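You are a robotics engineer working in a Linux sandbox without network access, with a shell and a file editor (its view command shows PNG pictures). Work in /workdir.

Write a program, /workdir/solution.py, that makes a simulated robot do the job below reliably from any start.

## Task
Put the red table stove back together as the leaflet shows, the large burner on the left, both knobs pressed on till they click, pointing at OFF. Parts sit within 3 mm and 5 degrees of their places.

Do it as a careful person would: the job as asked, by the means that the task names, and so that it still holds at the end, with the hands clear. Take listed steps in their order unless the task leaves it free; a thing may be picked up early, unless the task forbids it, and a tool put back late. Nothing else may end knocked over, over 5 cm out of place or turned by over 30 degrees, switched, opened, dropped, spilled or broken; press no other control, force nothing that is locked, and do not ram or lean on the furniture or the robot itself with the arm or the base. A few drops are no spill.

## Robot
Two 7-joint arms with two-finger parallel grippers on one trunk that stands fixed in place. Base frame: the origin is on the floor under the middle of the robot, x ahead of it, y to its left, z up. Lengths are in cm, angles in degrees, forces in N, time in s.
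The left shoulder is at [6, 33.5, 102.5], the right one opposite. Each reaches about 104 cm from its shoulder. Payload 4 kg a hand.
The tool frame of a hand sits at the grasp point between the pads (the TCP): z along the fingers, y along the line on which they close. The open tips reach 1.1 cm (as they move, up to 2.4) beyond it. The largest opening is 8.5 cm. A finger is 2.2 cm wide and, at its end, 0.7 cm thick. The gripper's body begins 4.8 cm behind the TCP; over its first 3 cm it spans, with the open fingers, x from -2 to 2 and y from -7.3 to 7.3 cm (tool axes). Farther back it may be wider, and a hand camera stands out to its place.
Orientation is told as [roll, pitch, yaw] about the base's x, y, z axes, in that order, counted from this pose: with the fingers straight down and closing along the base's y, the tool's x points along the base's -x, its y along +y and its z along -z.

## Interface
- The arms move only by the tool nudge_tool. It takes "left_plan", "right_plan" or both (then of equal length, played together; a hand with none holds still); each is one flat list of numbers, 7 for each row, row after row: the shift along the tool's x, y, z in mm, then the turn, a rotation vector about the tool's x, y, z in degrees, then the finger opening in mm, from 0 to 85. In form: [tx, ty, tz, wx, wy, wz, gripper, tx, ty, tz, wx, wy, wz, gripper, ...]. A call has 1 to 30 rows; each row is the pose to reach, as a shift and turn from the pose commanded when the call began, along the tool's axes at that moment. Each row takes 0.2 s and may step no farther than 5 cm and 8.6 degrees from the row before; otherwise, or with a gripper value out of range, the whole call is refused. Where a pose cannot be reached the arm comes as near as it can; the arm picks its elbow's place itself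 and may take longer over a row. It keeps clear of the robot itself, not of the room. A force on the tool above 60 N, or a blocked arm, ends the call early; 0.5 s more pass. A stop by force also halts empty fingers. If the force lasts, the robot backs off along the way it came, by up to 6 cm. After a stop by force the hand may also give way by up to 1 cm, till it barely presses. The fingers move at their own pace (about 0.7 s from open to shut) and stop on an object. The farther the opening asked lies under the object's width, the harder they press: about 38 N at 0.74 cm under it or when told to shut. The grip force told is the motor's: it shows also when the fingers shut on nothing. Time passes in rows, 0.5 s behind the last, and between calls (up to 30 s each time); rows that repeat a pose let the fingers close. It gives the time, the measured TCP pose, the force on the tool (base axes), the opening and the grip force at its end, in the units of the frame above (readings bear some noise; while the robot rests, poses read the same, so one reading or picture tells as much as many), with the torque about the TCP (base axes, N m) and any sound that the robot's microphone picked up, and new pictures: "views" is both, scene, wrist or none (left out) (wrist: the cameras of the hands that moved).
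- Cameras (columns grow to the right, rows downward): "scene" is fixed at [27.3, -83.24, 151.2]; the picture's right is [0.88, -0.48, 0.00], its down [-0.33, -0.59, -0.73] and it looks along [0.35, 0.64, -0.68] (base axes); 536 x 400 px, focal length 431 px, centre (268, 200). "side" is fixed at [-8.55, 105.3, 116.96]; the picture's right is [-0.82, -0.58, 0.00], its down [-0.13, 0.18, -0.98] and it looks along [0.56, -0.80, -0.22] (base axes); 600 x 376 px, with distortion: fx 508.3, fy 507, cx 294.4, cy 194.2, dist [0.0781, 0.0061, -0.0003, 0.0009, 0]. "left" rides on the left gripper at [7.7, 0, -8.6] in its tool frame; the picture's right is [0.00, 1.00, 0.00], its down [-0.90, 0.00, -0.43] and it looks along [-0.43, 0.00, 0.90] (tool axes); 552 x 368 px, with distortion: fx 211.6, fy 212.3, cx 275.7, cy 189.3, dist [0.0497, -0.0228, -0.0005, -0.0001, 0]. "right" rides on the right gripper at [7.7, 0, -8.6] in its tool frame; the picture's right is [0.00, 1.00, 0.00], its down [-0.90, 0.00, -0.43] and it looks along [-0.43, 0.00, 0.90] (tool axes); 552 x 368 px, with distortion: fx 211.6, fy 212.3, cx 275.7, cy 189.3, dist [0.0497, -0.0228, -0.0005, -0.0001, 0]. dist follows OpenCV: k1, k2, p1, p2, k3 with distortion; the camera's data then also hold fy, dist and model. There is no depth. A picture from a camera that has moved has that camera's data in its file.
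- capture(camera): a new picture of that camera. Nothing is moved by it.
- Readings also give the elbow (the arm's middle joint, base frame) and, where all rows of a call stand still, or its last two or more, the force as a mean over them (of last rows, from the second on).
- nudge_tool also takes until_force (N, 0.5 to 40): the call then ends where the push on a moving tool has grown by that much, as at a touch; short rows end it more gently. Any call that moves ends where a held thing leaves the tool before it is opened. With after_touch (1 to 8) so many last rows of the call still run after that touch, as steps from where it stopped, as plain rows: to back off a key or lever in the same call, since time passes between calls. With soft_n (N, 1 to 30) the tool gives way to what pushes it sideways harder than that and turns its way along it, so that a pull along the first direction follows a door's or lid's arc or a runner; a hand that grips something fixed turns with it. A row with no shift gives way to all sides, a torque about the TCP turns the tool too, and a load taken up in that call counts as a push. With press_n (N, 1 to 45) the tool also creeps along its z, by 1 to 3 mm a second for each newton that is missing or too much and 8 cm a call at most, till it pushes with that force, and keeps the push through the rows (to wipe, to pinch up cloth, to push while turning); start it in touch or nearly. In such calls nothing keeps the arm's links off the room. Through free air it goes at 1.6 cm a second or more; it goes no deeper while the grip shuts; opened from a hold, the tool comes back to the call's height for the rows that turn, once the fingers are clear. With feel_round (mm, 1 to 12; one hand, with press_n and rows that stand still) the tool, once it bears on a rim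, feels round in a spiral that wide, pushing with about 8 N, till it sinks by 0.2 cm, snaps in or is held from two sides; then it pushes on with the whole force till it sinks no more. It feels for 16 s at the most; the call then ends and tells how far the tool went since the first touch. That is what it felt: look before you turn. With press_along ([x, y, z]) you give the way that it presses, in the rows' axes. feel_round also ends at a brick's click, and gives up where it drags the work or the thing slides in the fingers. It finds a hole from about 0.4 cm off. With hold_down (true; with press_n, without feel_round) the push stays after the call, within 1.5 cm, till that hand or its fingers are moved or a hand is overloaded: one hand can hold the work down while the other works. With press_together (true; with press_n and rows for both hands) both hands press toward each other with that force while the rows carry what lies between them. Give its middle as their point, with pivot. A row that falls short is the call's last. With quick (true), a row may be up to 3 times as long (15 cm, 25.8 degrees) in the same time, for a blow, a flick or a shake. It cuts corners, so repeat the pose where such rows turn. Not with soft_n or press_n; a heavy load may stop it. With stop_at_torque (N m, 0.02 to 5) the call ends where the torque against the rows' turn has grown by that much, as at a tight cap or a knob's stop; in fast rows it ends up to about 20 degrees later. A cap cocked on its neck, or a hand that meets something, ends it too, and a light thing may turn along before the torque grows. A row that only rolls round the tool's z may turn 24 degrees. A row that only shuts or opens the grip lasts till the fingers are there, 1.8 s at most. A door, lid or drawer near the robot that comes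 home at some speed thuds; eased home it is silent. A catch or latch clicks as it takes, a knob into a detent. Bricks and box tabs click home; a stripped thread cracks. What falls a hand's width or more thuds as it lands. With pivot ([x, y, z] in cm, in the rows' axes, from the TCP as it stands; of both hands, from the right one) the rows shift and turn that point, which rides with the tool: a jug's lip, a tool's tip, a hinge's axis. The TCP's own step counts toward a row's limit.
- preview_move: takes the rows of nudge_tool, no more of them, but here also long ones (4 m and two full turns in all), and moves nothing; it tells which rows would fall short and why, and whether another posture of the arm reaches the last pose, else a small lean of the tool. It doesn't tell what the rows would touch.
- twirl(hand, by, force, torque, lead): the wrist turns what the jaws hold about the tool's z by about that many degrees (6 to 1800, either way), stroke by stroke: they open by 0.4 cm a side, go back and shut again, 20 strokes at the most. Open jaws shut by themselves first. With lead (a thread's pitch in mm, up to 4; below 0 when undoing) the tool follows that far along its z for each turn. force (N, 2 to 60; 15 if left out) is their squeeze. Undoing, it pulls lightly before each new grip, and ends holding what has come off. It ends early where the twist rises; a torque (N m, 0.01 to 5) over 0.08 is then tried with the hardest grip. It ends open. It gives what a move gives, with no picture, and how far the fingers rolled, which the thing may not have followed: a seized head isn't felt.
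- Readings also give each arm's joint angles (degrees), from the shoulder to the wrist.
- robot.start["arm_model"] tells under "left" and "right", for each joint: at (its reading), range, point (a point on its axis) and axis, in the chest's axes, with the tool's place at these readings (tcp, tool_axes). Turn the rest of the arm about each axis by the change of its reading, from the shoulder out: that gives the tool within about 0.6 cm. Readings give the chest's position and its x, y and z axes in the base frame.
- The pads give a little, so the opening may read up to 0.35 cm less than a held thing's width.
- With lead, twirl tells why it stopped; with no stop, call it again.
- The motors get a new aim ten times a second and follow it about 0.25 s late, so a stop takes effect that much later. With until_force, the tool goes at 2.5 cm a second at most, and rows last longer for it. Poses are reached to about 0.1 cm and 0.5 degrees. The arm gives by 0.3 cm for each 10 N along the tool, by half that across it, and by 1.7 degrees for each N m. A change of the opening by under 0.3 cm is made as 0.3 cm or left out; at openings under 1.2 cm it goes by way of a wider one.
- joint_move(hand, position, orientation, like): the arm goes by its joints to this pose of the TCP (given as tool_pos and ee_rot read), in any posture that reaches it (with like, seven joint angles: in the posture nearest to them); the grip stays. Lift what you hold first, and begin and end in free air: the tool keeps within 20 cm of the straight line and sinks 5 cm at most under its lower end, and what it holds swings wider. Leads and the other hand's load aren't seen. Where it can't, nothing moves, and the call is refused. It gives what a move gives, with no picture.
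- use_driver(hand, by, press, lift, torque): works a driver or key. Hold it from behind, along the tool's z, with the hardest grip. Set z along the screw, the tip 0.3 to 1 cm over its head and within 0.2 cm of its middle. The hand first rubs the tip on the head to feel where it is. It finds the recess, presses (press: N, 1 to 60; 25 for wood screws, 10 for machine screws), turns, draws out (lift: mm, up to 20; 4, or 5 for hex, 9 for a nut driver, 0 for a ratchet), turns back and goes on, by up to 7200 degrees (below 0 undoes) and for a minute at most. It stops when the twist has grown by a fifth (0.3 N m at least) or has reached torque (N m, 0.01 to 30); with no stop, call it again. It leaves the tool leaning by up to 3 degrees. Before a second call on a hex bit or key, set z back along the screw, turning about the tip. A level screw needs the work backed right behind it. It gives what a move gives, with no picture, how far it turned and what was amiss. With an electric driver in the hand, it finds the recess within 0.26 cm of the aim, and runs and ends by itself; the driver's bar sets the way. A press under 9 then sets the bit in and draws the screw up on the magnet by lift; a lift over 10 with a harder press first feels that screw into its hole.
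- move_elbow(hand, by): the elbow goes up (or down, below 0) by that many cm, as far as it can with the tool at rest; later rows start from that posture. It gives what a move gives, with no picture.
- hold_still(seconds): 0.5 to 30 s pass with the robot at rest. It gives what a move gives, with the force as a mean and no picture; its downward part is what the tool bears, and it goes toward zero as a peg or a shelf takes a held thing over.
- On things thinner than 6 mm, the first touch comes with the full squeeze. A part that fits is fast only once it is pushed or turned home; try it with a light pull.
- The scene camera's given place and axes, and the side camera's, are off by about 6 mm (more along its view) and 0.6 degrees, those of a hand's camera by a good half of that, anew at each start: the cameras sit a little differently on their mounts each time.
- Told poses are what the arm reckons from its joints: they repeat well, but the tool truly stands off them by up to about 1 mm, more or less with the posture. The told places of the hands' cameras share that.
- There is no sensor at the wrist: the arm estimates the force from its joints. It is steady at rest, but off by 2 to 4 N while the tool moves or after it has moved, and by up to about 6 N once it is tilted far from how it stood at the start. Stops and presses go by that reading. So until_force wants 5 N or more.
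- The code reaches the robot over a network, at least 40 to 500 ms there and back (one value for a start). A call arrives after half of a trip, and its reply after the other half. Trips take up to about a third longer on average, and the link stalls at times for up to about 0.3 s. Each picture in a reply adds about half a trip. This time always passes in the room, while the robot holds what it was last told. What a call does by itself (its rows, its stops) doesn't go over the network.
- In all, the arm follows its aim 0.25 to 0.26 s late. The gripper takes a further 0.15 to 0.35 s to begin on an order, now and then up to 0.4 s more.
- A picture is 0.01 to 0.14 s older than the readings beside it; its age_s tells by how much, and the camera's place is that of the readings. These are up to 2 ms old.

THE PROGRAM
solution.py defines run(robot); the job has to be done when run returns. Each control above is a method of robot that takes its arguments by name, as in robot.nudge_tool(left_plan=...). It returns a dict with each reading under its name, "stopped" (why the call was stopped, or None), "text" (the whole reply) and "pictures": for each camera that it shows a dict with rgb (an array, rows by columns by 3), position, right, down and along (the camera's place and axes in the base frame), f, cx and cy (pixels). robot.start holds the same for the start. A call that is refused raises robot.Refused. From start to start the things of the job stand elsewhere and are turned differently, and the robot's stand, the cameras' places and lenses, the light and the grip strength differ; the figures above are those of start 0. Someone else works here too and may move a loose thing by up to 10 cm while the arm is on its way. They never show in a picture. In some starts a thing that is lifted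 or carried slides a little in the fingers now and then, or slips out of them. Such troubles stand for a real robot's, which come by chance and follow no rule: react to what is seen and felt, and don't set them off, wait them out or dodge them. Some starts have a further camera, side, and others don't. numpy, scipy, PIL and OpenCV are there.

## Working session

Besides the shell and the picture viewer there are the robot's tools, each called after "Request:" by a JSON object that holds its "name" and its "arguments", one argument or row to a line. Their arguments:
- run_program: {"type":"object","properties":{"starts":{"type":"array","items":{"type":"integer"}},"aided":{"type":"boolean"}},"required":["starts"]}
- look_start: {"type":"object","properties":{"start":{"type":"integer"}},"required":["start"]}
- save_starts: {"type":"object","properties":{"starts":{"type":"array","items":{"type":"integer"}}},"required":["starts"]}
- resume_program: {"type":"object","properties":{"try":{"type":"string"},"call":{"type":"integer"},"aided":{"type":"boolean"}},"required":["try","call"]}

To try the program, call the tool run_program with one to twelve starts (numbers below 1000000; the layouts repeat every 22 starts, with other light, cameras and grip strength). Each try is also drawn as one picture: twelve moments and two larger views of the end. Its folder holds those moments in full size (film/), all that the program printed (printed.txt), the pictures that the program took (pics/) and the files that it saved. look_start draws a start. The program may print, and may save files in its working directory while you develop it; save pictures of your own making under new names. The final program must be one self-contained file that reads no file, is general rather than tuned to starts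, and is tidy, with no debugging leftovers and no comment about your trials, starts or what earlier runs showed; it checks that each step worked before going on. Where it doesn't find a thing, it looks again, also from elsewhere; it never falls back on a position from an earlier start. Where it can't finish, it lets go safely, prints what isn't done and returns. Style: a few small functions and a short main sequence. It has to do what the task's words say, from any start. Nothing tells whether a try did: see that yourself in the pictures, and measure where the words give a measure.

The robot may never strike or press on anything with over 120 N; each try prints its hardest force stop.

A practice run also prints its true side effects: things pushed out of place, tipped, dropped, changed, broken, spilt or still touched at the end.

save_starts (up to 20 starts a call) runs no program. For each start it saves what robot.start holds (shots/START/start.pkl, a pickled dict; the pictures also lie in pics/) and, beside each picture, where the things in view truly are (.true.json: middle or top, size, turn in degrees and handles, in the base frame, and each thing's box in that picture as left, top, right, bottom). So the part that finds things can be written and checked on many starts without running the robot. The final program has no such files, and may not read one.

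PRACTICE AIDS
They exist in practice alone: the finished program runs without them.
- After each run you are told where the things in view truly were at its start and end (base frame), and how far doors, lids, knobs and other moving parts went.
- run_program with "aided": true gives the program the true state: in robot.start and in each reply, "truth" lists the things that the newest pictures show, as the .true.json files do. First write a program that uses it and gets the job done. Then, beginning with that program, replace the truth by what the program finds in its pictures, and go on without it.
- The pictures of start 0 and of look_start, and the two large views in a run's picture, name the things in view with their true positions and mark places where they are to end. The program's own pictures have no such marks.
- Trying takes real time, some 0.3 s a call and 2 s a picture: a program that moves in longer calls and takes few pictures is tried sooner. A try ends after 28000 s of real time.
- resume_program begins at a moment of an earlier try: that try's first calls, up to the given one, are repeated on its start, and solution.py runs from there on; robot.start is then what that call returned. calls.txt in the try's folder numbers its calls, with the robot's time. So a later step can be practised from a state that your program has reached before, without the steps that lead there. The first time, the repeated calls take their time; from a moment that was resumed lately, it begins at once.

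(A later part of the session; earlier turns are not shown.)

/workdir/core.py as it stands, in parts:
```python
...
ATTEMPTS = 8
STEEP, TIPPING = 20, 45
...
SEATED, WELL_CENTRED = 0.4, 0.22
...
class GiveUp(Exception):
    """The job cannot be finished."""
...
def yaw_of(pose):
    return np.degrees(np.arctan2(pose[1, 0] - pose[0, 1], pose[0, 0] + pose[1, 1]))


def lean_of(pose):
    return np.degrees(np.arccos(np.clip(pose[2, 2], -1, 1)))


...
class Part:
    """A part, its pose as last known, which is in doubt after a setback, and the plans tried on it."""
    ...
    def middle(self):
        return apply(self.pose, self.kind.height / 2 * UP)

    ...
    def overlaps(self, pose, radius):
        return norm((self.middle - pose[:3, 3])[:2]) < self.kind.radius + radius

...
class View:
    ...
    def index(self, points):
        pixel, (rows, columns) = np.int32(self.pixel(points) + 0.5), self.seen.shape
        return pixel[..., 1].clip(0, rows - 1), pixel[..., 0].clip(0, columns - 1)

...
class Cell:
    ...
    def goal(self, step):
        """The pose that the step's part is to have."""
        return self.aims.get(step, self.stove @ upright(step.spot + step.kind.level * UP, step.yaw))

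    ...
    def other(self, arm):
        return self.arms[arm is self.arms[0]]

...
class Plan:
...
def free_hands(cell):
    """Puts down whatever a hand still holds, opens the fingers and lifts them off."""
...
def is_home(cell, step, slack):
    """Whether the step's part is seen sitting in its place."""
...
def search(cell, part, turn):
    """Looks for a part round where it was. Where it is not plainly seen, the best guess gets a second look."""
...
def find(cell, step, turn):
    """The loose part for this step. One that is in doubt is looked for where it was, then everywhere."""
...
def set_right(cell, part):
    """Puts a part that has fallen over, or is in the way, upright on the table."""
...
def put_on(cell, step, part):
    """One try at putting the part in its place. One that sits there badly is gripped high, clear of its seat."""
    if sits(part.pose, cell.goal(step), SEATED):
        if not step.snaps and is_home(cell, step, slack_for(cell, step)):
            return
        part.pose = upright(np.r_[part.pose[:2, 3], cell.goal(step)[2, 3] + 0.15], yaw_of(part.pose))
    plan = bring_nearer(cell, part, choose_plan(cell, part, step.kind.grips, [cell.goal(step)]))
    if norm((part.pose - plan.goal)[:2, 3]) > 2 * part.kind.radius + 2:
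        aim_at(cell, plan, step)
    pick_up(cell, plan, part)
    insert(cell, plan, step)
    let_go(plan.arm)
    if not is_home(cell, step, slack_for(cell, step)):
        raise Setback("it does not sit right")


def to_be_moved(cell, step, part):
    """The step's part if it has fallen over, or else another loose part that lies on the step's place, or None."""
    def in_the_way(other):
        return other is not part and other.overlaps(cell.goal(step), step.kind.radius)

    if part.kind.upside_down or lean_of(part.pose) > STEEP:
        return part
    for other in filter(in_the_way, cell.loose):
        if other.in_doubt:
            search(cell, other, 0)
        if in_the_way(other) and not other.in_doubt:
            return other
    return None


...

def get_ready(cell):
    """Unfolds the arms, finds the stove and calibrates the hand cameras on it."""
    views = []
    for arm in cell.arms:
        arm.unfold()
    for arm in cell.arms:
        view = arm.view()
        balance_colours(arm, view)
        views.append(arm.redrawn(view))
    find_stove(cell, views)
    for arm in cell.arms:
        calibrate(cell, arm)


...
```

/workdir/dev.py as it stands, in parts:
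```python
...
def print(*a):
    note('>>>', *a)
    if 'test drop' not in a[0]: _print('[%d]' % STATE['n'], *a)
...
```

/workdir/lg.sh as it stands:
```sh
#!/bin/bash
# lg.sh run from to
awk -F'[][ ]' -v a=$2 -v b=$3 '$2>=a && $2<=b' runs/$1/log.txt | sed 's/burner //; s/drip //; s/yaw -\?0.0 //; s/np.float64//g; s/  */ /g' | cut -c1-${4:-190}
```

Request:
{"name": "run_program", "arguments": {
  "starts": [5003,5004,5005,5006,5007,5008],
  "aided": true
}}

```text
start 5003: the program ran to its end; ended at 526 s after 293 calls; force stops 0; side effects: none; picture: runs/033_start5003/film.png
truly, at the start (base frame, cm): large drip ring middle [57.3, 27.4, 74.6], turned 30.0 degrees; large burner cup middle [52.8, 8.7, 75.4], turned -132.0 degrees; large burner crown middle [57.2, -25.1, 74.8], turned -113.0 degrees; large burner cap middle [55.6, -10.2, 74.6], turned -100.0 degrees; large pan support middle [77.5, 17.9, 76.7], turned -20.0 degrees; stove knob bezel middle [87.0, 32.7, 74.4], turned 164.0 degrees; small drip ring middle [57.8, -54.2, 74.6], turned -40.0 degrees; small burner cup middle [54.2, -35.7, 75.4], turned -121.0 degrees; small burner crown middle [57.7, -1.7, 74.8], turned 6.0 degrees; small burner cap middle [62.4, -40.0, 74.6], turned -136.0 degrees; small pan support middle [82.8, -47.9, 76.7], turned 93.0 degrees; stove knob bezel middle [71.7, -57.3, 74.4], turned 137.0 degrees; black stove knob middle [64.4, 12.5, 75.2], turned -119.0 degrees; black stove knob middle [72.8, -49.5, 75.2], turned -162.0 degrees
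truly, at the end (base frame, cm): large drip ring middle [57.3, 27.4, 74.6], turned 30.0 degrees; large burner cup middle [76.8, -4.5, 81.6], turned -147.0 degrees; large burner crown middle [76.8, -4.5, 83.1], turned -119.0 degrees; large burner cap middle [76.8, -4.6, 84.0], turned -89.0 degrees; large pan support middle [77.5, 17.9, 76.7], turned -20.0 degrees; stove knob bezel middle [87.0, 32.7, 74.4], turned 164.0 degrees; small drip ring middle [57.8, -54.2, 74.6], turned -40.0 degrees; small burner cup middle [76.8, -25.4, 81.6], turned -121.0 degrees; small burner crown middle [76.8, -25.4, 83.1], turned 5.0 degrees; small burner cap middle [76.8, -25.5, 84.0], turned -141.0 degrees; small pan support middle [82.8, -47.9, 76.7], turned 93.0 degrees; stove knob bezel middle [71.7, -57.3, 74.4], turned 137.0 degrees; black stove knob middle [64.4, 12.5, 75.2], turned -119.0 degrees; black stove knob middle [72.8, -49.5, 75.2], turned -162.0 degrees
[162] large burner cap: it does not sit right; looking again
[222] small burner cap: it does not sit right; looking again
[246] small burner cap: stopped in row 3 (right hand): the held thing left the tool; the commanded pose is now the measured one; looking again
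[293] The stove is together.

start 5004: the program ran to its end; ended at 554 s after 246 calls; force stops 0; side effects: none; picture: runs/033_start5004/film.png
truly, at the start (base frame, cm): large drip ring middle [59.6, 39.0, 74.6], turned -82.0 degrees; large burner cup middle [54.8, 22.6, 75.4], turned 138.0 degrees; large burner crown middle [53.7, -12.1, 74.8], turned -80.0 degrees; large burner cap middle [53.9, 4.1, 74.6], turned -83.0 degrees; large pan support middle [77.6, 36.2, 76.7], turned 179.0 degrees; stove knob bezel middle [73.1, 51.7, 74.4], turned 0.0 degrees; small drip ring middle [59.4, -41.4, 74.6], turned 88.0 degrees; small burner cup middle [63.1, -28.3, 75.4], turned -145.0 degrees; small burner crown middle [52.2, 14.6, 74.8], turned -87.0 degrees; small burner cap middle [57.1, -3.2, 74.6], turned -85.0 degrees; small pan support middle [89.9, -36.7, 76.7], turned 14.0 degrees; stove knob bezel middle [85.1, -25.1, 74.4], turned -36.0 degrees; black stove knob middle [62.1, 53.8, 75.2], turned -64.0 degrees; black stove knob middle [78.0, -35.3, 75.2], turned 117.0 degrees; red table stove middle [74.0, 0.0, 77.9], turned -90.0 degrees
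truly, at the end (base frame, cm): large drip ring middle [59.6, 39.0, 74.6], turned -82.0 degrees; large burner cup middle [76.9, 10.4, 81.6], turned 138.0 degrees; large burner crown middle [76.9, 10.4, 83.1], turned -51.0 degrees; large burner cap middle [76.9, 10.4, 84.0], turned -69.0 degrees; large pan support middle [77.6, 36.2, 76.7], turned 179.0 degrees; stove knob bezel middle [73.1, 51.7, 74.4], turned 0.0 degrees; small drip ring middle [59.4, -41.4, 74.6], turned 88.0 degrees; small burner cup middle [76.8, -10.5, 81.6], turned -130.0 degrees; small burner crown middle [76.8, -10.5, 83.1], turned -118.0 degrees; small burner cap middle [76.7, -10.5, 84.0], turned -81.0 degrees; small pan support middle [89.9, -36.7, 76.7], turned 14.0 degrees; stove knob bezel middle [85.1, -25.1, 74.4], turned -36.0 degrees; black stove knob middle [62.1, 53.8, 75.2], turned -64.0 degrees; black stove knob middle [78.0, -35.3, 75.2], turned 117.0 degrees
[161] large burner cap: it does not sit right; looking again
[182] large burner cap: the fingers did not get it; looking again
[216] small burner cap: it does not sit right; looking again
[246] The stove is together.

start 5005: the program ran to its end; ended at 959 s after 399 calls; force stops 0; side effects: none; picture: runs/033_start5005/film.png
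truly, at the start (base frame, cm): large drip ring middle [57.5, 46.2, 74.6], turned -177.0 degrees; large burner cup middle [71.0, 55.5, 75.4], turned 80.0 degrees; large burner crown middle [54.8, -15.7, 74.8], turned -132.0 degrees; large burner cap middle [56.7, 23.6, 74.6], turned -131.0 degrees; large pan support middle [81.8, 39.7, 76.7], turned -85.0 degrees; stove knob bezel middle [61.0, 33.9, 74.4], turned 110.0 degrees; small drip ring middle [72.0, -46.3, 74.6], turned -175.0 degrees; small burner cup middle [58.4, -29.6, 75.4], turned 98.0 degrees; small burner crown middle [54.5, 5.6, 74.8], turned 103.0 degrees; small burner cap middle [56.5, -2.3, 74.6], turned -68.0 degrees; small pan support middle [95.5, -34.4, 76.7], turned -76.0 degrees; stove knob bezel middle [59.9, -45.1, 74.4], turned 99.0 degrees; black stove knob middle [68.5, 33.1, 75.2], turned -83.0 degrees; black stove knob middle [53.5, -23.7, 75.2], turned 1.0 degrees; red table stove middle [74.0, 0.0, 77.9], turned -90.0 degrees
truly, at the end (base frame, cm): large drip ring middle [57.5, 46.2, 74.6], turned -177.0 degrees; large burner cup middle [76.8, 10.5, 81.6], turned 20.0 degrees; large burner crown middle [76.8, 10.4, 83.1], turned -100.0 degrees; large burner cap middle [76.8, 10.4, 84.0], turned -132.0 degrees; large pan support middle [81.8, 39.7, 76.7], turned -85.0 degrees; stove knob bezel middle [61.0, 33.9, 74.4], turned 110.0 degrees; small drip ring middle [72.0, -46.3, 74.6], turned -175.0 degrees; small burner cup middle [76.8, -10.6, 81.6], turned 113.0 degrees; small burner crown middle [76.9, -10.5, 83.1], turned 89.0 degrees; small burner cap middle [56.5, -2.3, 74.6], turned -68.0 degrees; small pan support middle [95.5, -34.4, 76.7], turned -76.0 degrees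; stove knob bezel middle [59.9, -45.1, 74.4], turned 99.0 degrees; black stove knob middle [68.5, 33.1, 75.2], turned -83.0 degrees; black stove knob middle [53.5, -23.7, 75.2], turned 1.0 degrees
[163] large burner cap: it does not sit right; looking again
[183] large burner cap: the large burner crown has come off; putting it back first
[213] large burner crown: it was not found; looking again
[248] large burner crown: it was not found; looking again
[278] large burner crown: it was not found; looking again
[308] large burner crown: it was not found; looking again
[338] large burner crown: it was not found; looking again
[368] large burner crown: it was not found; looking again
[398] large burner crown: it was not found; looking again
[398] Stopping: the large burner crown could not be put on
[399] Not done: large burner crown, large burner cap, small burner cap, large pan support, small pan support, left bezel, right bezel, left knob, right knob

start 5006: the program ran to its end; ended at 443 s after 246 calls; force stops 0; side effects: none; picture: runs/033_start5006/film.png
truly, at the start (base frame, cm): large drip ring middle [60.1, 41.2, 74.6], turned -32.0 degrees; large burner cup middle [60.5, 16.1, 75.4], turned -96.0 degrees; large burner crown middle [63.0, -19.4, 74.8], turned -89.0 degrees; large burner cap middle [62.1, 0.4, 74.6], turned -175.0 degrees; large pan support middle [81.5, 34.3, 76.7], turned -81.0 degrees; stove knob bezel middle [66.3, 24.1, 74.4], turned 170.0 degrees; small drip ring middle [63.2, -51.7, 74.6], turned 105.0 degrees; small burner cup middle [61.0, -34.4, 75.4], turned 107.0 degrees; small burner crown middle [62.6, 8.7, 74.8], turned -174.0 degrees; small burner cap middle [59.1, -11.0, 74.6], turned -112.0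 degrees; small pan support middle [79.0, -41.9, 76.7], turned -72.0 degrees; stove knob bezel middle [54.8, -20.9, 74.4], turned 119.0 degrees; black stove knob middle [59.7, 25.7, 75.2], turned -83.0 degrees; black stove knob middle [73.7, -29.7, 75.2], turned -80.0 degrees
truly, at the end (base frame, cm): large drip ring middle [60.1, 41.2, 74.6], turned -32.0 degrees; large burner cup middle [81.8, 5.4, 81.6], turned -66.0 degrees; large burner crown middle [81.8, 5.5, 83.1], turned -89.0 degrees; large burner cap middle [81.8, 5.5, 84.0], turned -170.0 degrees; large pan support middle [81.5, 34.3, 76.7], turned -81.0 degrees; stove knob bezel middle [66.3, 24.1, 74.4], turned 170.0 degrees; small drip ring middle [63.2, -51.7, 74.6], turned 105.0 degrees; small burner cup middle [81.9, -15.5, 81.6], turned 122.0 degrees; small burner crown middle [81.8, -15.5, 83.1], turned 171.0 degrees; small burner cap middle [81.9, -15.5, 84.0], turned -75.0 degrees; small pan support middle [79.0, -41.9, 76.7], turned -72.0 degrees; stove knob bezel middle [54.8, -20.9, 74.4], turned 119.0 degrees; black stove knob middle [59.7, 25.7, 75.2], turned -83.0 degrees; black stove knob middle [73.7, -29.7, 75.2], turned -80.0 degrees
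[158] large burner cap: it does not sit right; looking again
[216] small burner cap: it does not sit right; looking again
[246] The stove is together.

start 5007: the program ran to its end; ended at 550 s after 308 calls; force stops 0; side effects: none; picture: runs/033_start5007/film.png
truly, at the start (base frame, cm): large drip ring middle [54.9, 41.9, 74.6], turned -131.0 degrees; large burner cup middle [60.1, 21.1, 75.4], turned 95.0 degrees; large burner crown middle [55.3, -18.2, 74.8], turned 34.0 degrees; large burner cap middle [52.6, -0.2, 74.6], turned 19.0 degrees; large pan support middle [81.1, 23.7, 76.7], turned 174.0 degrees; stove knob bezel middle [73.5, 37.8, 74.4], turned 72.0 degrees; small drip ring middle [57.9, -50.9, 74.6], turned 93.0 degrees; small burner cup middle [66.2, -30.4, 75.4], turned 86.0 degrees; small burner crown middle [56.2, 10.4, 74.8], turned 169.0 degrees; small burner cap middle [54.6, -8.9, 74.6], turned 32.0 degrees; small pan support middle [78.6, -34.7, 76.7], turned -120.0 degrees; stove knob bezel middle [57.5, -39.5, 74.4], turned 73.0 degrees; black stove knob middle [69.9, 22.8, 75.2], turned -133.0 degrees; black stove knob middle [69.8, -48.0, 75.2], turned 146.0 degrees; red table stove middle [74.0, -5.0, 77.9], turned -90.0 degrees
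truly, at the end (base frame, cm): large drip ring middle [54.9, 41.9, 74.6], turned -131.0 degrees; large burner cup middle [76.8, 5.6, 81.6], turned 94.0 degrees; large burner crown middle [76.8, 5.5, 83.1], turned 50.0 degrees; large burner cap middle [76.8, 5.4, 84.0], turned 10.0 degrees; large pan support middle [81.1, 23.7, 76.7], turned 174.0 degrees; stove knob bezel middle [73.5, 37.8, 74.4], turned 72.0 degrees; small drip ring middle [57.9, -50.9, 74.6], turned 93.0 degrees; small burner cup middle [76.7, -15.6, 81.6], turned 54.0 degrees; small burner crown middle [76.8, -15.6, 83.1], turned 138.0 degrees; small burner cap middle [76.8, -15.6, 84.0], turned 27.0 degrees; small pan support middle [78.6, -34.7, 76.7], turned -120.0 degrees; stove knob bezel middle [57.5, -39.5, 74.4], turned 73.0 degrees; black stove knob middle [69.9, 22.8, 75.2], turned -133.0 degrees; black stove knob middle [69.8, -48.0, 75.2], turned 146.0 degrees
[164] large burner cap: it does not sit right; looking again
[209] large burner cap: it does not sit right; looking again
[269] small burner cap: it does not sit right; looking again
[308] The stove is together.

start 5008: the program ran to its end; ended at 475 s after 256 calls; force stops 0; side effects: none; picture: runs/033_start5008/film.png
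truly, at the start (base frame, cm): large drip ring middle [62.7, 45.8, 74.6], turned -175.0 degrees; large burner cup middle [58.1, 24.7, 75.4], turned -10.0 degrees; large burner crown middle [56.5, -16.1, 74.8], turned 57.0 degrees; large burner cap middle [55.5, -2.7, 74.6], turned 134.0 degrees; large pan support middle [90.8, 25.8, 76.7], turned -172.0 degrees; stove knob bezel middle [62.4, 32.0, 74.4], turned -106.0 degrees; small drip ring middle [57.1, -42.5, 74.6], turned -77.0 degrees; small burner cup middle [53.5, -30.0, 75.4], turned 168.0 degrees; small burner crown middle [49.4, 19.4, 74.8], turned -124.0 degrees; small burner cap middle [57.5, 7.0, 74.6], turned -178.0 degrees; small pan support middle [77.4, -36.3, 76.7], turned -122.0 degrees; stove knob bezel middle [63.1, -31.7, 74.4], turned -91.0 degrees; black stove knob middle [72.7, 28.9, 75.2], turned 67.0 degrees; black stove knob middle [73.4, -50.1, 75.2], turned 20.0 degrees; red table stove middle [74.0, -5.0, 77.9], turned -90.0 degrees
truly, at the end (base frame, cm): large drip ring middle [62.7, 45.8, 74.6], turned -175.0 degrees; large burner cup middle [76.8, 5.5, 81.6], turned -9.0 degrees; large burner crown middle [76.8, 5.4, 83.1], turned 57.0 degrees; large burner cap middle [76.7, 5.4, 84.0], turned 134.0 degrees; large pan support middle [90.8, 25.8, 76.7], turned -172.0 degrees; stove knob bezel middle [62.4, 32.0, 74.4], turned -106.0 degrees; small drip ring middle [57.1, -42.5, 74.6], turned -77.0 degrees; small burner cup middle [76.8, -15.5, 81.6], turned -177.0 degrees; small burner crown middle [76.8, -15.6, 83.1], turned 177.0 degrees; small burner cap middle [76.8, -15.6, 84.0], turned 156.0 degrees; small pan support middle [77.4, -36.3, 76.7], turned -122.0 degrees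; stove knob bezel middle [63.1, -31.7, 74.4], turned -91.0 degrees; black stove knob middle [72.7, 28.9, 75.2], turned 67.0 degrees; black stove knob middle [73.4, -50.1, 75.2], turned 20.0 degrees
[161] large burner cap: it does not sit right; looking again
[219] small burner cap: it does not sit right; looking again
[256] The stove is together.
```

```bash
cd /workdir; ./lg.sh 033_start5005 160 215 200; echo; ./lg.sh 033_start5003 222 293 200; echo;  ./lg.sh 033_start5004 161 200 200; echo;  ./lg.sh 033_start5007 164 240 200
```

```text
[163 327s] fit is_home large cap v61 sc 0.60 sh 1.00 col 1.0 mv [-0.03 0. -0.07] err [-0.08 0.08 -0.07] lean 0.0/0 
[163 327s] FORCED RESEAT True
[163 327s] >>> large cap: it does not sit right; looking again
[175 353s] search 25s large cap D err [-0.03 0.06 -0.32] lean 3.5/0 [76.77 10.46 83.68]
[179 370s] fit is_home large crown v69 sc 0.07 sh 0.50 col 0.0 mv [-0.05 -0.07 0.07] err [-0.1 0.04 0.12] lean 0.0/0 NONE
[183 375s] fit is_home large crown v71 sc 0.07 sh 0.51 col 0.0 mv [ 0.03 -0.03 -0.01] err [-0.03 0.08 0.04] lean 0.0/0 NONE
[183 375s] >>> large cap: the large burner crown has come off; putting it back first
[189 382s] search 16s large crown DOUBT err [-0.06 0.11 0.05] lean 0.0/0 [76.74 10.51 83.15]
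[206 427s] survey 5.8s ((19.5), (-14.5), (27.0)) 11 []
[213 442s] search 15s large crown DOUBT err [-0.06 0.11 0.05] lean 0.0/0 [76.74 10.51 83.15]
[213 442s] >>> large crown: it was not found; looking again

[222 387s] fit is_home small cap v84 sc 0.59 sh 1.00 col 0.8 mv [-0.06 -0.02 -0.02] err [-0.01 -0.08 -0.01] lean 0.0/0 
[222 387s] FORCED RESEAT True
[222 387s] >>> small cap: it does not sit right; looking again
[237 416s] search 26s small cap D err [ 0. -0.05 -0.1 ] lean 2.5/0 [ 76.7 -25.55 83.9 ]
[241 433s] fit is_home small cap v92 sc 0.60 sh 1.00 col 0.8 mv [-0.06 -0.01 -0.02] err [-0. -0.06 -0.01] lean 0.0/0 
[241 433s] PLAN small cap cost 1 right tilt 15 h 2->0 roll 0 0.6s
[243 435s] fit measure_part small cap v94 sc 0.49 sh 0.92 col 0.9 mv [ 0.02 -0.03 0. ] err [ 0. -0.07 0.15] lean 0.0/0 
[246 442s] text {} ['stopped in row 3 (right hand): the held thing left the tool; the commanded pose is now the meas']
[246 442s] >>> small cap: stopped in row 3 (right hand): the held thing left the tool; the commanded pose is now the measured one; looking again
[263 474s] search 25s small cap D err [-0.04 0.01 -0.13] lean 2.6/0 [ 76.76 -25.29 83.87]
[267 490s] fit is_home small cap v101 sc 0.61 sh 1.00 col 0.8 mv [ 0.01 0.25 -0.07] err [-0.04 -0.01 -0.07] lean 0.0/0 
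[271 494s] fit is_home small cap v103 sc 0.64 sh 0.99 col 0.9 mv [ 0.03 0.27 -0.07] err [-0.02 0.02 -0.06] lean 0.0/0 
[271 494s] PLAN small cap cost 5 right tilt 15 h -34->0 roll 0 0.5s
[273 497s] fit measure_part small cap v105 sc 0.59 sh 1.00 col 1.0 mv [0.02 0. 0. ] err [-0.05 -0. 0.15] lean 0.0/0 
[279 506s] fit in_hand small cap v106 sc 0.67 sh 0.97 col 0.9 mv [-0.03 -0.04 -0.06] err [-0.04 -0.1 0.02] lean 1.6/1 
[281 510s] fit in_hand small cap v107 sc 0.70 sh 1.00 col 0.9 mv [-0.04 -0.06 -0.07] err [-0.05 -0.09 -0.07] lean 0.4/2 
[284 513s] fit in_hand small cap v108 sc 0.65 sh 1.00 col 0.9 mv [-0.02 -0.06 -0.09] err [-0.02 -0.05 0.11] lean 0.6/1 
[286 515s] fit in_hand small cap v109 sc 0.53 sh 0.94 col 0.9 mv [ 0.01 -0.05 -0.05] err [ 0.04 -0.03 0.11] lean 0.8/1 
[292 523s] fit is_home small cap v110 sc 0.64 sh 0.99 col 0.8 mv [ 0.01 0.02 -0.11] err [-0.04 -0.04 -0.11] lean 0.0/0 
[293 526s] >>> The stove is together.
[293 526s] wall 1010 cpu 115 {'joint_move': 20, 'capture': 195, 'nudge_tool': 661, 'move_elbow': 6}

[161 354s] fit is_home large cap v61 sc 0.55 sh 0.99 col 0.9 mv [ 0.1 0.02 -0.08] err [-0.1 0.21 -0.08] lean 0.0/0 
[161 354s] FORCED RESEAT True
[161 354s] >>> large cap: it does not sit right; looking again
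[173 382s] search 24s large cap D err [-0.07 0.21 -0.18] lean 0.3/0 [76.83 10.71 83.82]
[177 400s] fit is_home large cap v69 sc 0.60 sh 1.00 col 1.0 mv [ 0.1 0.03 -0.07] err [-0.1 0.22 -0.06] lean 0.0/0 
[177 400s] PLAN large cap cost 3 left tilt 15 h 2->-15 roll 0 0.8s
[179 404s] fit measure_part large cap v71 sc 0.48 sh 0.94 col 1.0 mv [ 0. -0.05 0. ] err [-0.06 0.15 0.15] lean 0.0/0 
[182 412s] >>> large cap: the fingers did not get it; looking again
[184 417s] follow free_hands {} off [-0.11 -0.17 -0.77 0.05 -0.5 -0.19] F [1.2, -1.1, -1.2] w 1.21
[190 425s] search 13s large cap D err [-0.09 0.19 -0.18] lean 2.4/0 [76.81 10.59 83.82]
[194 443s] fit is_home large cap v75 sc 0.63 sh 1.00 col 0.9 mv [ 0.07 -0.1 -0.07] err [-0.13 0.19 -0.07] lean 0.0/0 
[194 443s] PLAN small cap cost 1 right tilt 15 h 30->15 roll 0 0.6s
[197 452s] fit aim_at small crown v77 sc 0.77 sh 1.00 col 1.0 mv [-0.01 0.01 0. ] err [-0.01 -0.02 0.05] lean 0.0/0 
[197 452s] aim [-0.01 -0.01 0. ]
[199 456s] fit measure_part small cap v78 sc 0.73 sh 1.00 col 0.8 mv [ 0. -0.11 0. ] err [-0.03 -0.02 0. ] lean 0.0/0 

[164 293s] fit is_home large cap v61 sc 0.70 sh 1.00 col 0.9 mv [ 0.01 0.03 -0.07] err [ 0.06 -0.01 -0.06] lean 0.0/0 
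[164 293s] FORCED RESEAT True
[164 293s] >>> large cap: it does not sit right; looking again
[176 317s] search 25s large cap D err [ 0.05 0. -0.1 ] lean 3.0/0 [76.85 5.5 83.9 ]
[180 333s] fit is_home large cap v69 sc 0.64 sh 0.99 col 1.0 mv [ 0.02 0.06 -0.07] err [ 0.07 0.01 -0.06] lean 0.0/0 
[180 333s] PLAN large cap cost 6 right tilt 25 h 24->30 roll 0 0.8s
[183 341s] fit measure_part large cap v71 sc 0.40 sh 1.00 col 0.8 mv [ 0.11 -0.18 0. ] err [ 0.13 -0.17 0.16] lean 0.0/0 
[189 350s] fit in_hand large cap v72 sc 0.63 sh 1.00 col 0.9 mv [ 0.12 -0.05 -0.1 ] err [ 0.13 -0.18 0.06] lean 1.5/0 
[191 353s] fit in_hand large cap v73 sc 0.66 sh 1.00 col 0.9 mv [ 0.1 -0.06 -0.11] err [ 0.14 -0.18 -0. ] lean 0.3/1 
[194 356s] fit in_hand large cap v74 sc 0.63 sh 0.97 col 0.9 mv [ 0.13 -0.03 -0.08] err [ 0.21 -0.16 0.05] lean 0.5/2 
[198 362s] fit in_hand large cap v75 sc 0.60 sh 1.00 col 0.9 mv [ 0.15 -0.04 -0.14] err [ 0.15 -0.19 0.01] lean 1.3/0 
[205 375s] fit is_home large cap v76 sc 0.69 sh 0.99 col 0.9 mv [-0.12 0.23 -0.08] err [ 0.03 -0.01 -0.07] lean 0.0/0 
[209 380s] fit is_home large cap v78 sc 0.64 sh 1.00 col 0.9 mv [-0.1 0.22 -0.09] err [ 0.05 -0.02 -0.08] lean 0.0/0 
[209 380s] >>> large cap: it does not sit right; looking again
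[218 391s] search 13s large cap D err [ 0.05 -0.02 -0.14] lean 2.0/0 [76.75 5.68 83.86]
[222 408s] fit is_home large cap v83 sc 0.63 sh 1.00 col 1.0 mv [-0.14 0.22 -0.08] err [ 0.01 -0.02 -0.07] lean 0.0/0 
[226 412s] fit is_home large cap v85 sc 0.66 sh 1.00 col 0.9 mv [-0.1 0.22 -0.12] err [ 0.05 -0.02 -0.11] lean 0.0/0 
[226 412s] PLAN large cap cost 6 left tilt 20 h -0->-15 roll 0 0.6s
[228 415s] fit measure_part large cap v87 sc 0.52 sh 0.96 col 0.9 mv [-0.03 -0.01 0. ] err [ 0. -0.01 0.16] lean 0.0/0 
[233 423s] fit in_hand large cap v88 sc 0.68 sh 0.97 col 1.0 mv [ 0.09 0.01 -0.13] err [ 0.03 -0. -0.01] lean 1.8/0 
[235 426s] fit in_hand large cap v89 sc 0.68 sh 1.00 col 1.0 mv [ 0.07 0.04 -0.15] err [ 0.02 -0. 0.03] lean 0.4/2 
[239 431s] fit in_hand large cap v90 sc 0.60 sh 0.95 col 1.0 mv [ 0.05 0.02 -0.16] err [0.01 0.04 0.06] lean 0.7/1 
```

```bash
cd /workdir; python3 - <<'E'
s=open('core.py').read()
def rep(a,b):
    global s
    assert s.count(a)==1,(s.count(a),a)
    s=s.replace(a,b)
a=s.index("def to_be_moved("); b=s.index("def get_ready(")
s=s[:a]+'''def in_the_way(cell, step):
    """A loose part of another kind that lies on the step's place, or None."""
    place = cell.goal(step), step.kind.radius
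    for part in cell.loose:
        if part.kind.name != step.kind.name and part.overlaps(*place):
            if part.in_doubt:
                search(cell, part, 0)
            if part.overlaps(*place) and not part.in_doubt:
                return part
    return None


def knocked_off(cell, step):
    """The last step on the same burner if its part is no longer home, or None. One that is covered is not checked."""
    for lower in [other for other in cell.placed if other.spot is step.spot and other.kind.level > 0][-1:]:
        placed = cell.placed[lower]
        covered = any(part.overlaps(placed.pose, lower.kind.radius) and part.middle[2] > placed.top - 0.5
                      for part in cell.loose)
        if not covered and not is_home(cell, lower, SEATED):
            return lower
    return None


def attempt(cell, step):
    """One go at a step: it puts the part on, or first sets right what an earlier setback has upset."""
    count, part = cell.attempts[step], None
    if count == ATTEMPTS:
        raise GiveUp(f"the {step.name} could not be put on")
    cell.attempts[step] += 1
    try:
        part = in_the_way(cell, step) or find(cell, step, turn=40 * (count % 3 - 1))
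        if part.kind.name != step.kind.name or part.kind.upside_down or lean_of(part.pose) > STEEP:
            print(f"{step.name}: setting the {part.kind.name} upright on the table first")
            set_right(cell, part)
        elif count and (lower := knocked_off(cell, step)):
            print(f"{step.name}: the {lower.name} has come off; putting it back first")
            cell.loose.append(Part(lower.kind, cell.placed.pop(lower).pose, in_doubt=True))
        else:
            put_on(cell, step, part)
            cell.loose.remove(part)
            cell.placed[step] = Part(step.kind, cell.goal(step))
    except Setback as setback:
        print(f"{step.name}: {setback}; looking again")
        free_hands(cell)
        if part:
            part.in_doubt = True


'''+s[b:]
rep("cell.goal(step)[2, 3] + 0.15], yaw_of(part.pose))","cell.goal(step)[2, 3] + 0.1], yaw_of(part.pose))")
open('core.py','w').write(s)
E
awk 'length>120' core.py; python3 -m pyflakes core.py 2>&1 | head; grep -n "def set_right" -A 12 core.py; grep -n "def put_aside" -A 3 core.py
```

```text
python3.13: No module named pyflakes
1444:def set_right(cell, part):
1445-    """Puts a part that has fallen over, or is in the way, upright on the table."""
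1446-    if part.kind.upside_down and lean_of(part.pose) > 45:
1447-        part.turn_over()
1448-    tilts = range(5, 46, 5) if part.kind.upside_down else range(-115, 150, 8)
1449-    plan = choose_plan(cell, part, part.kind.turning_grips or part.kind.grips, [part.pose], tilts)
1450-    pick_up(cell, plan, part)
1451-    put_aside(cell, hand_over(cell, plan.arm) if part.kind.upside_down else plan.arm)
1452-    part.in_doubt = True
1453-    cell.park(plan.arm)
1454-
1455-
1456-def bring_nearer(cell, part, plan):
1197:def put_aside(cell, arm):
1198-    """Sets the held part down on a free spot, as upright as the arm can hold it there. One that will
1199-    tip back is laid so that the next grip can turn it farther."""
1200-    load, level, options = arm.load, stance_of(inv(arm.load.pose)), []
```

```bash
cd /workdir; cp core.py core_v034.py; cp core.py solution.py; python3 -c "import solution"
```

```text
(no output)
```

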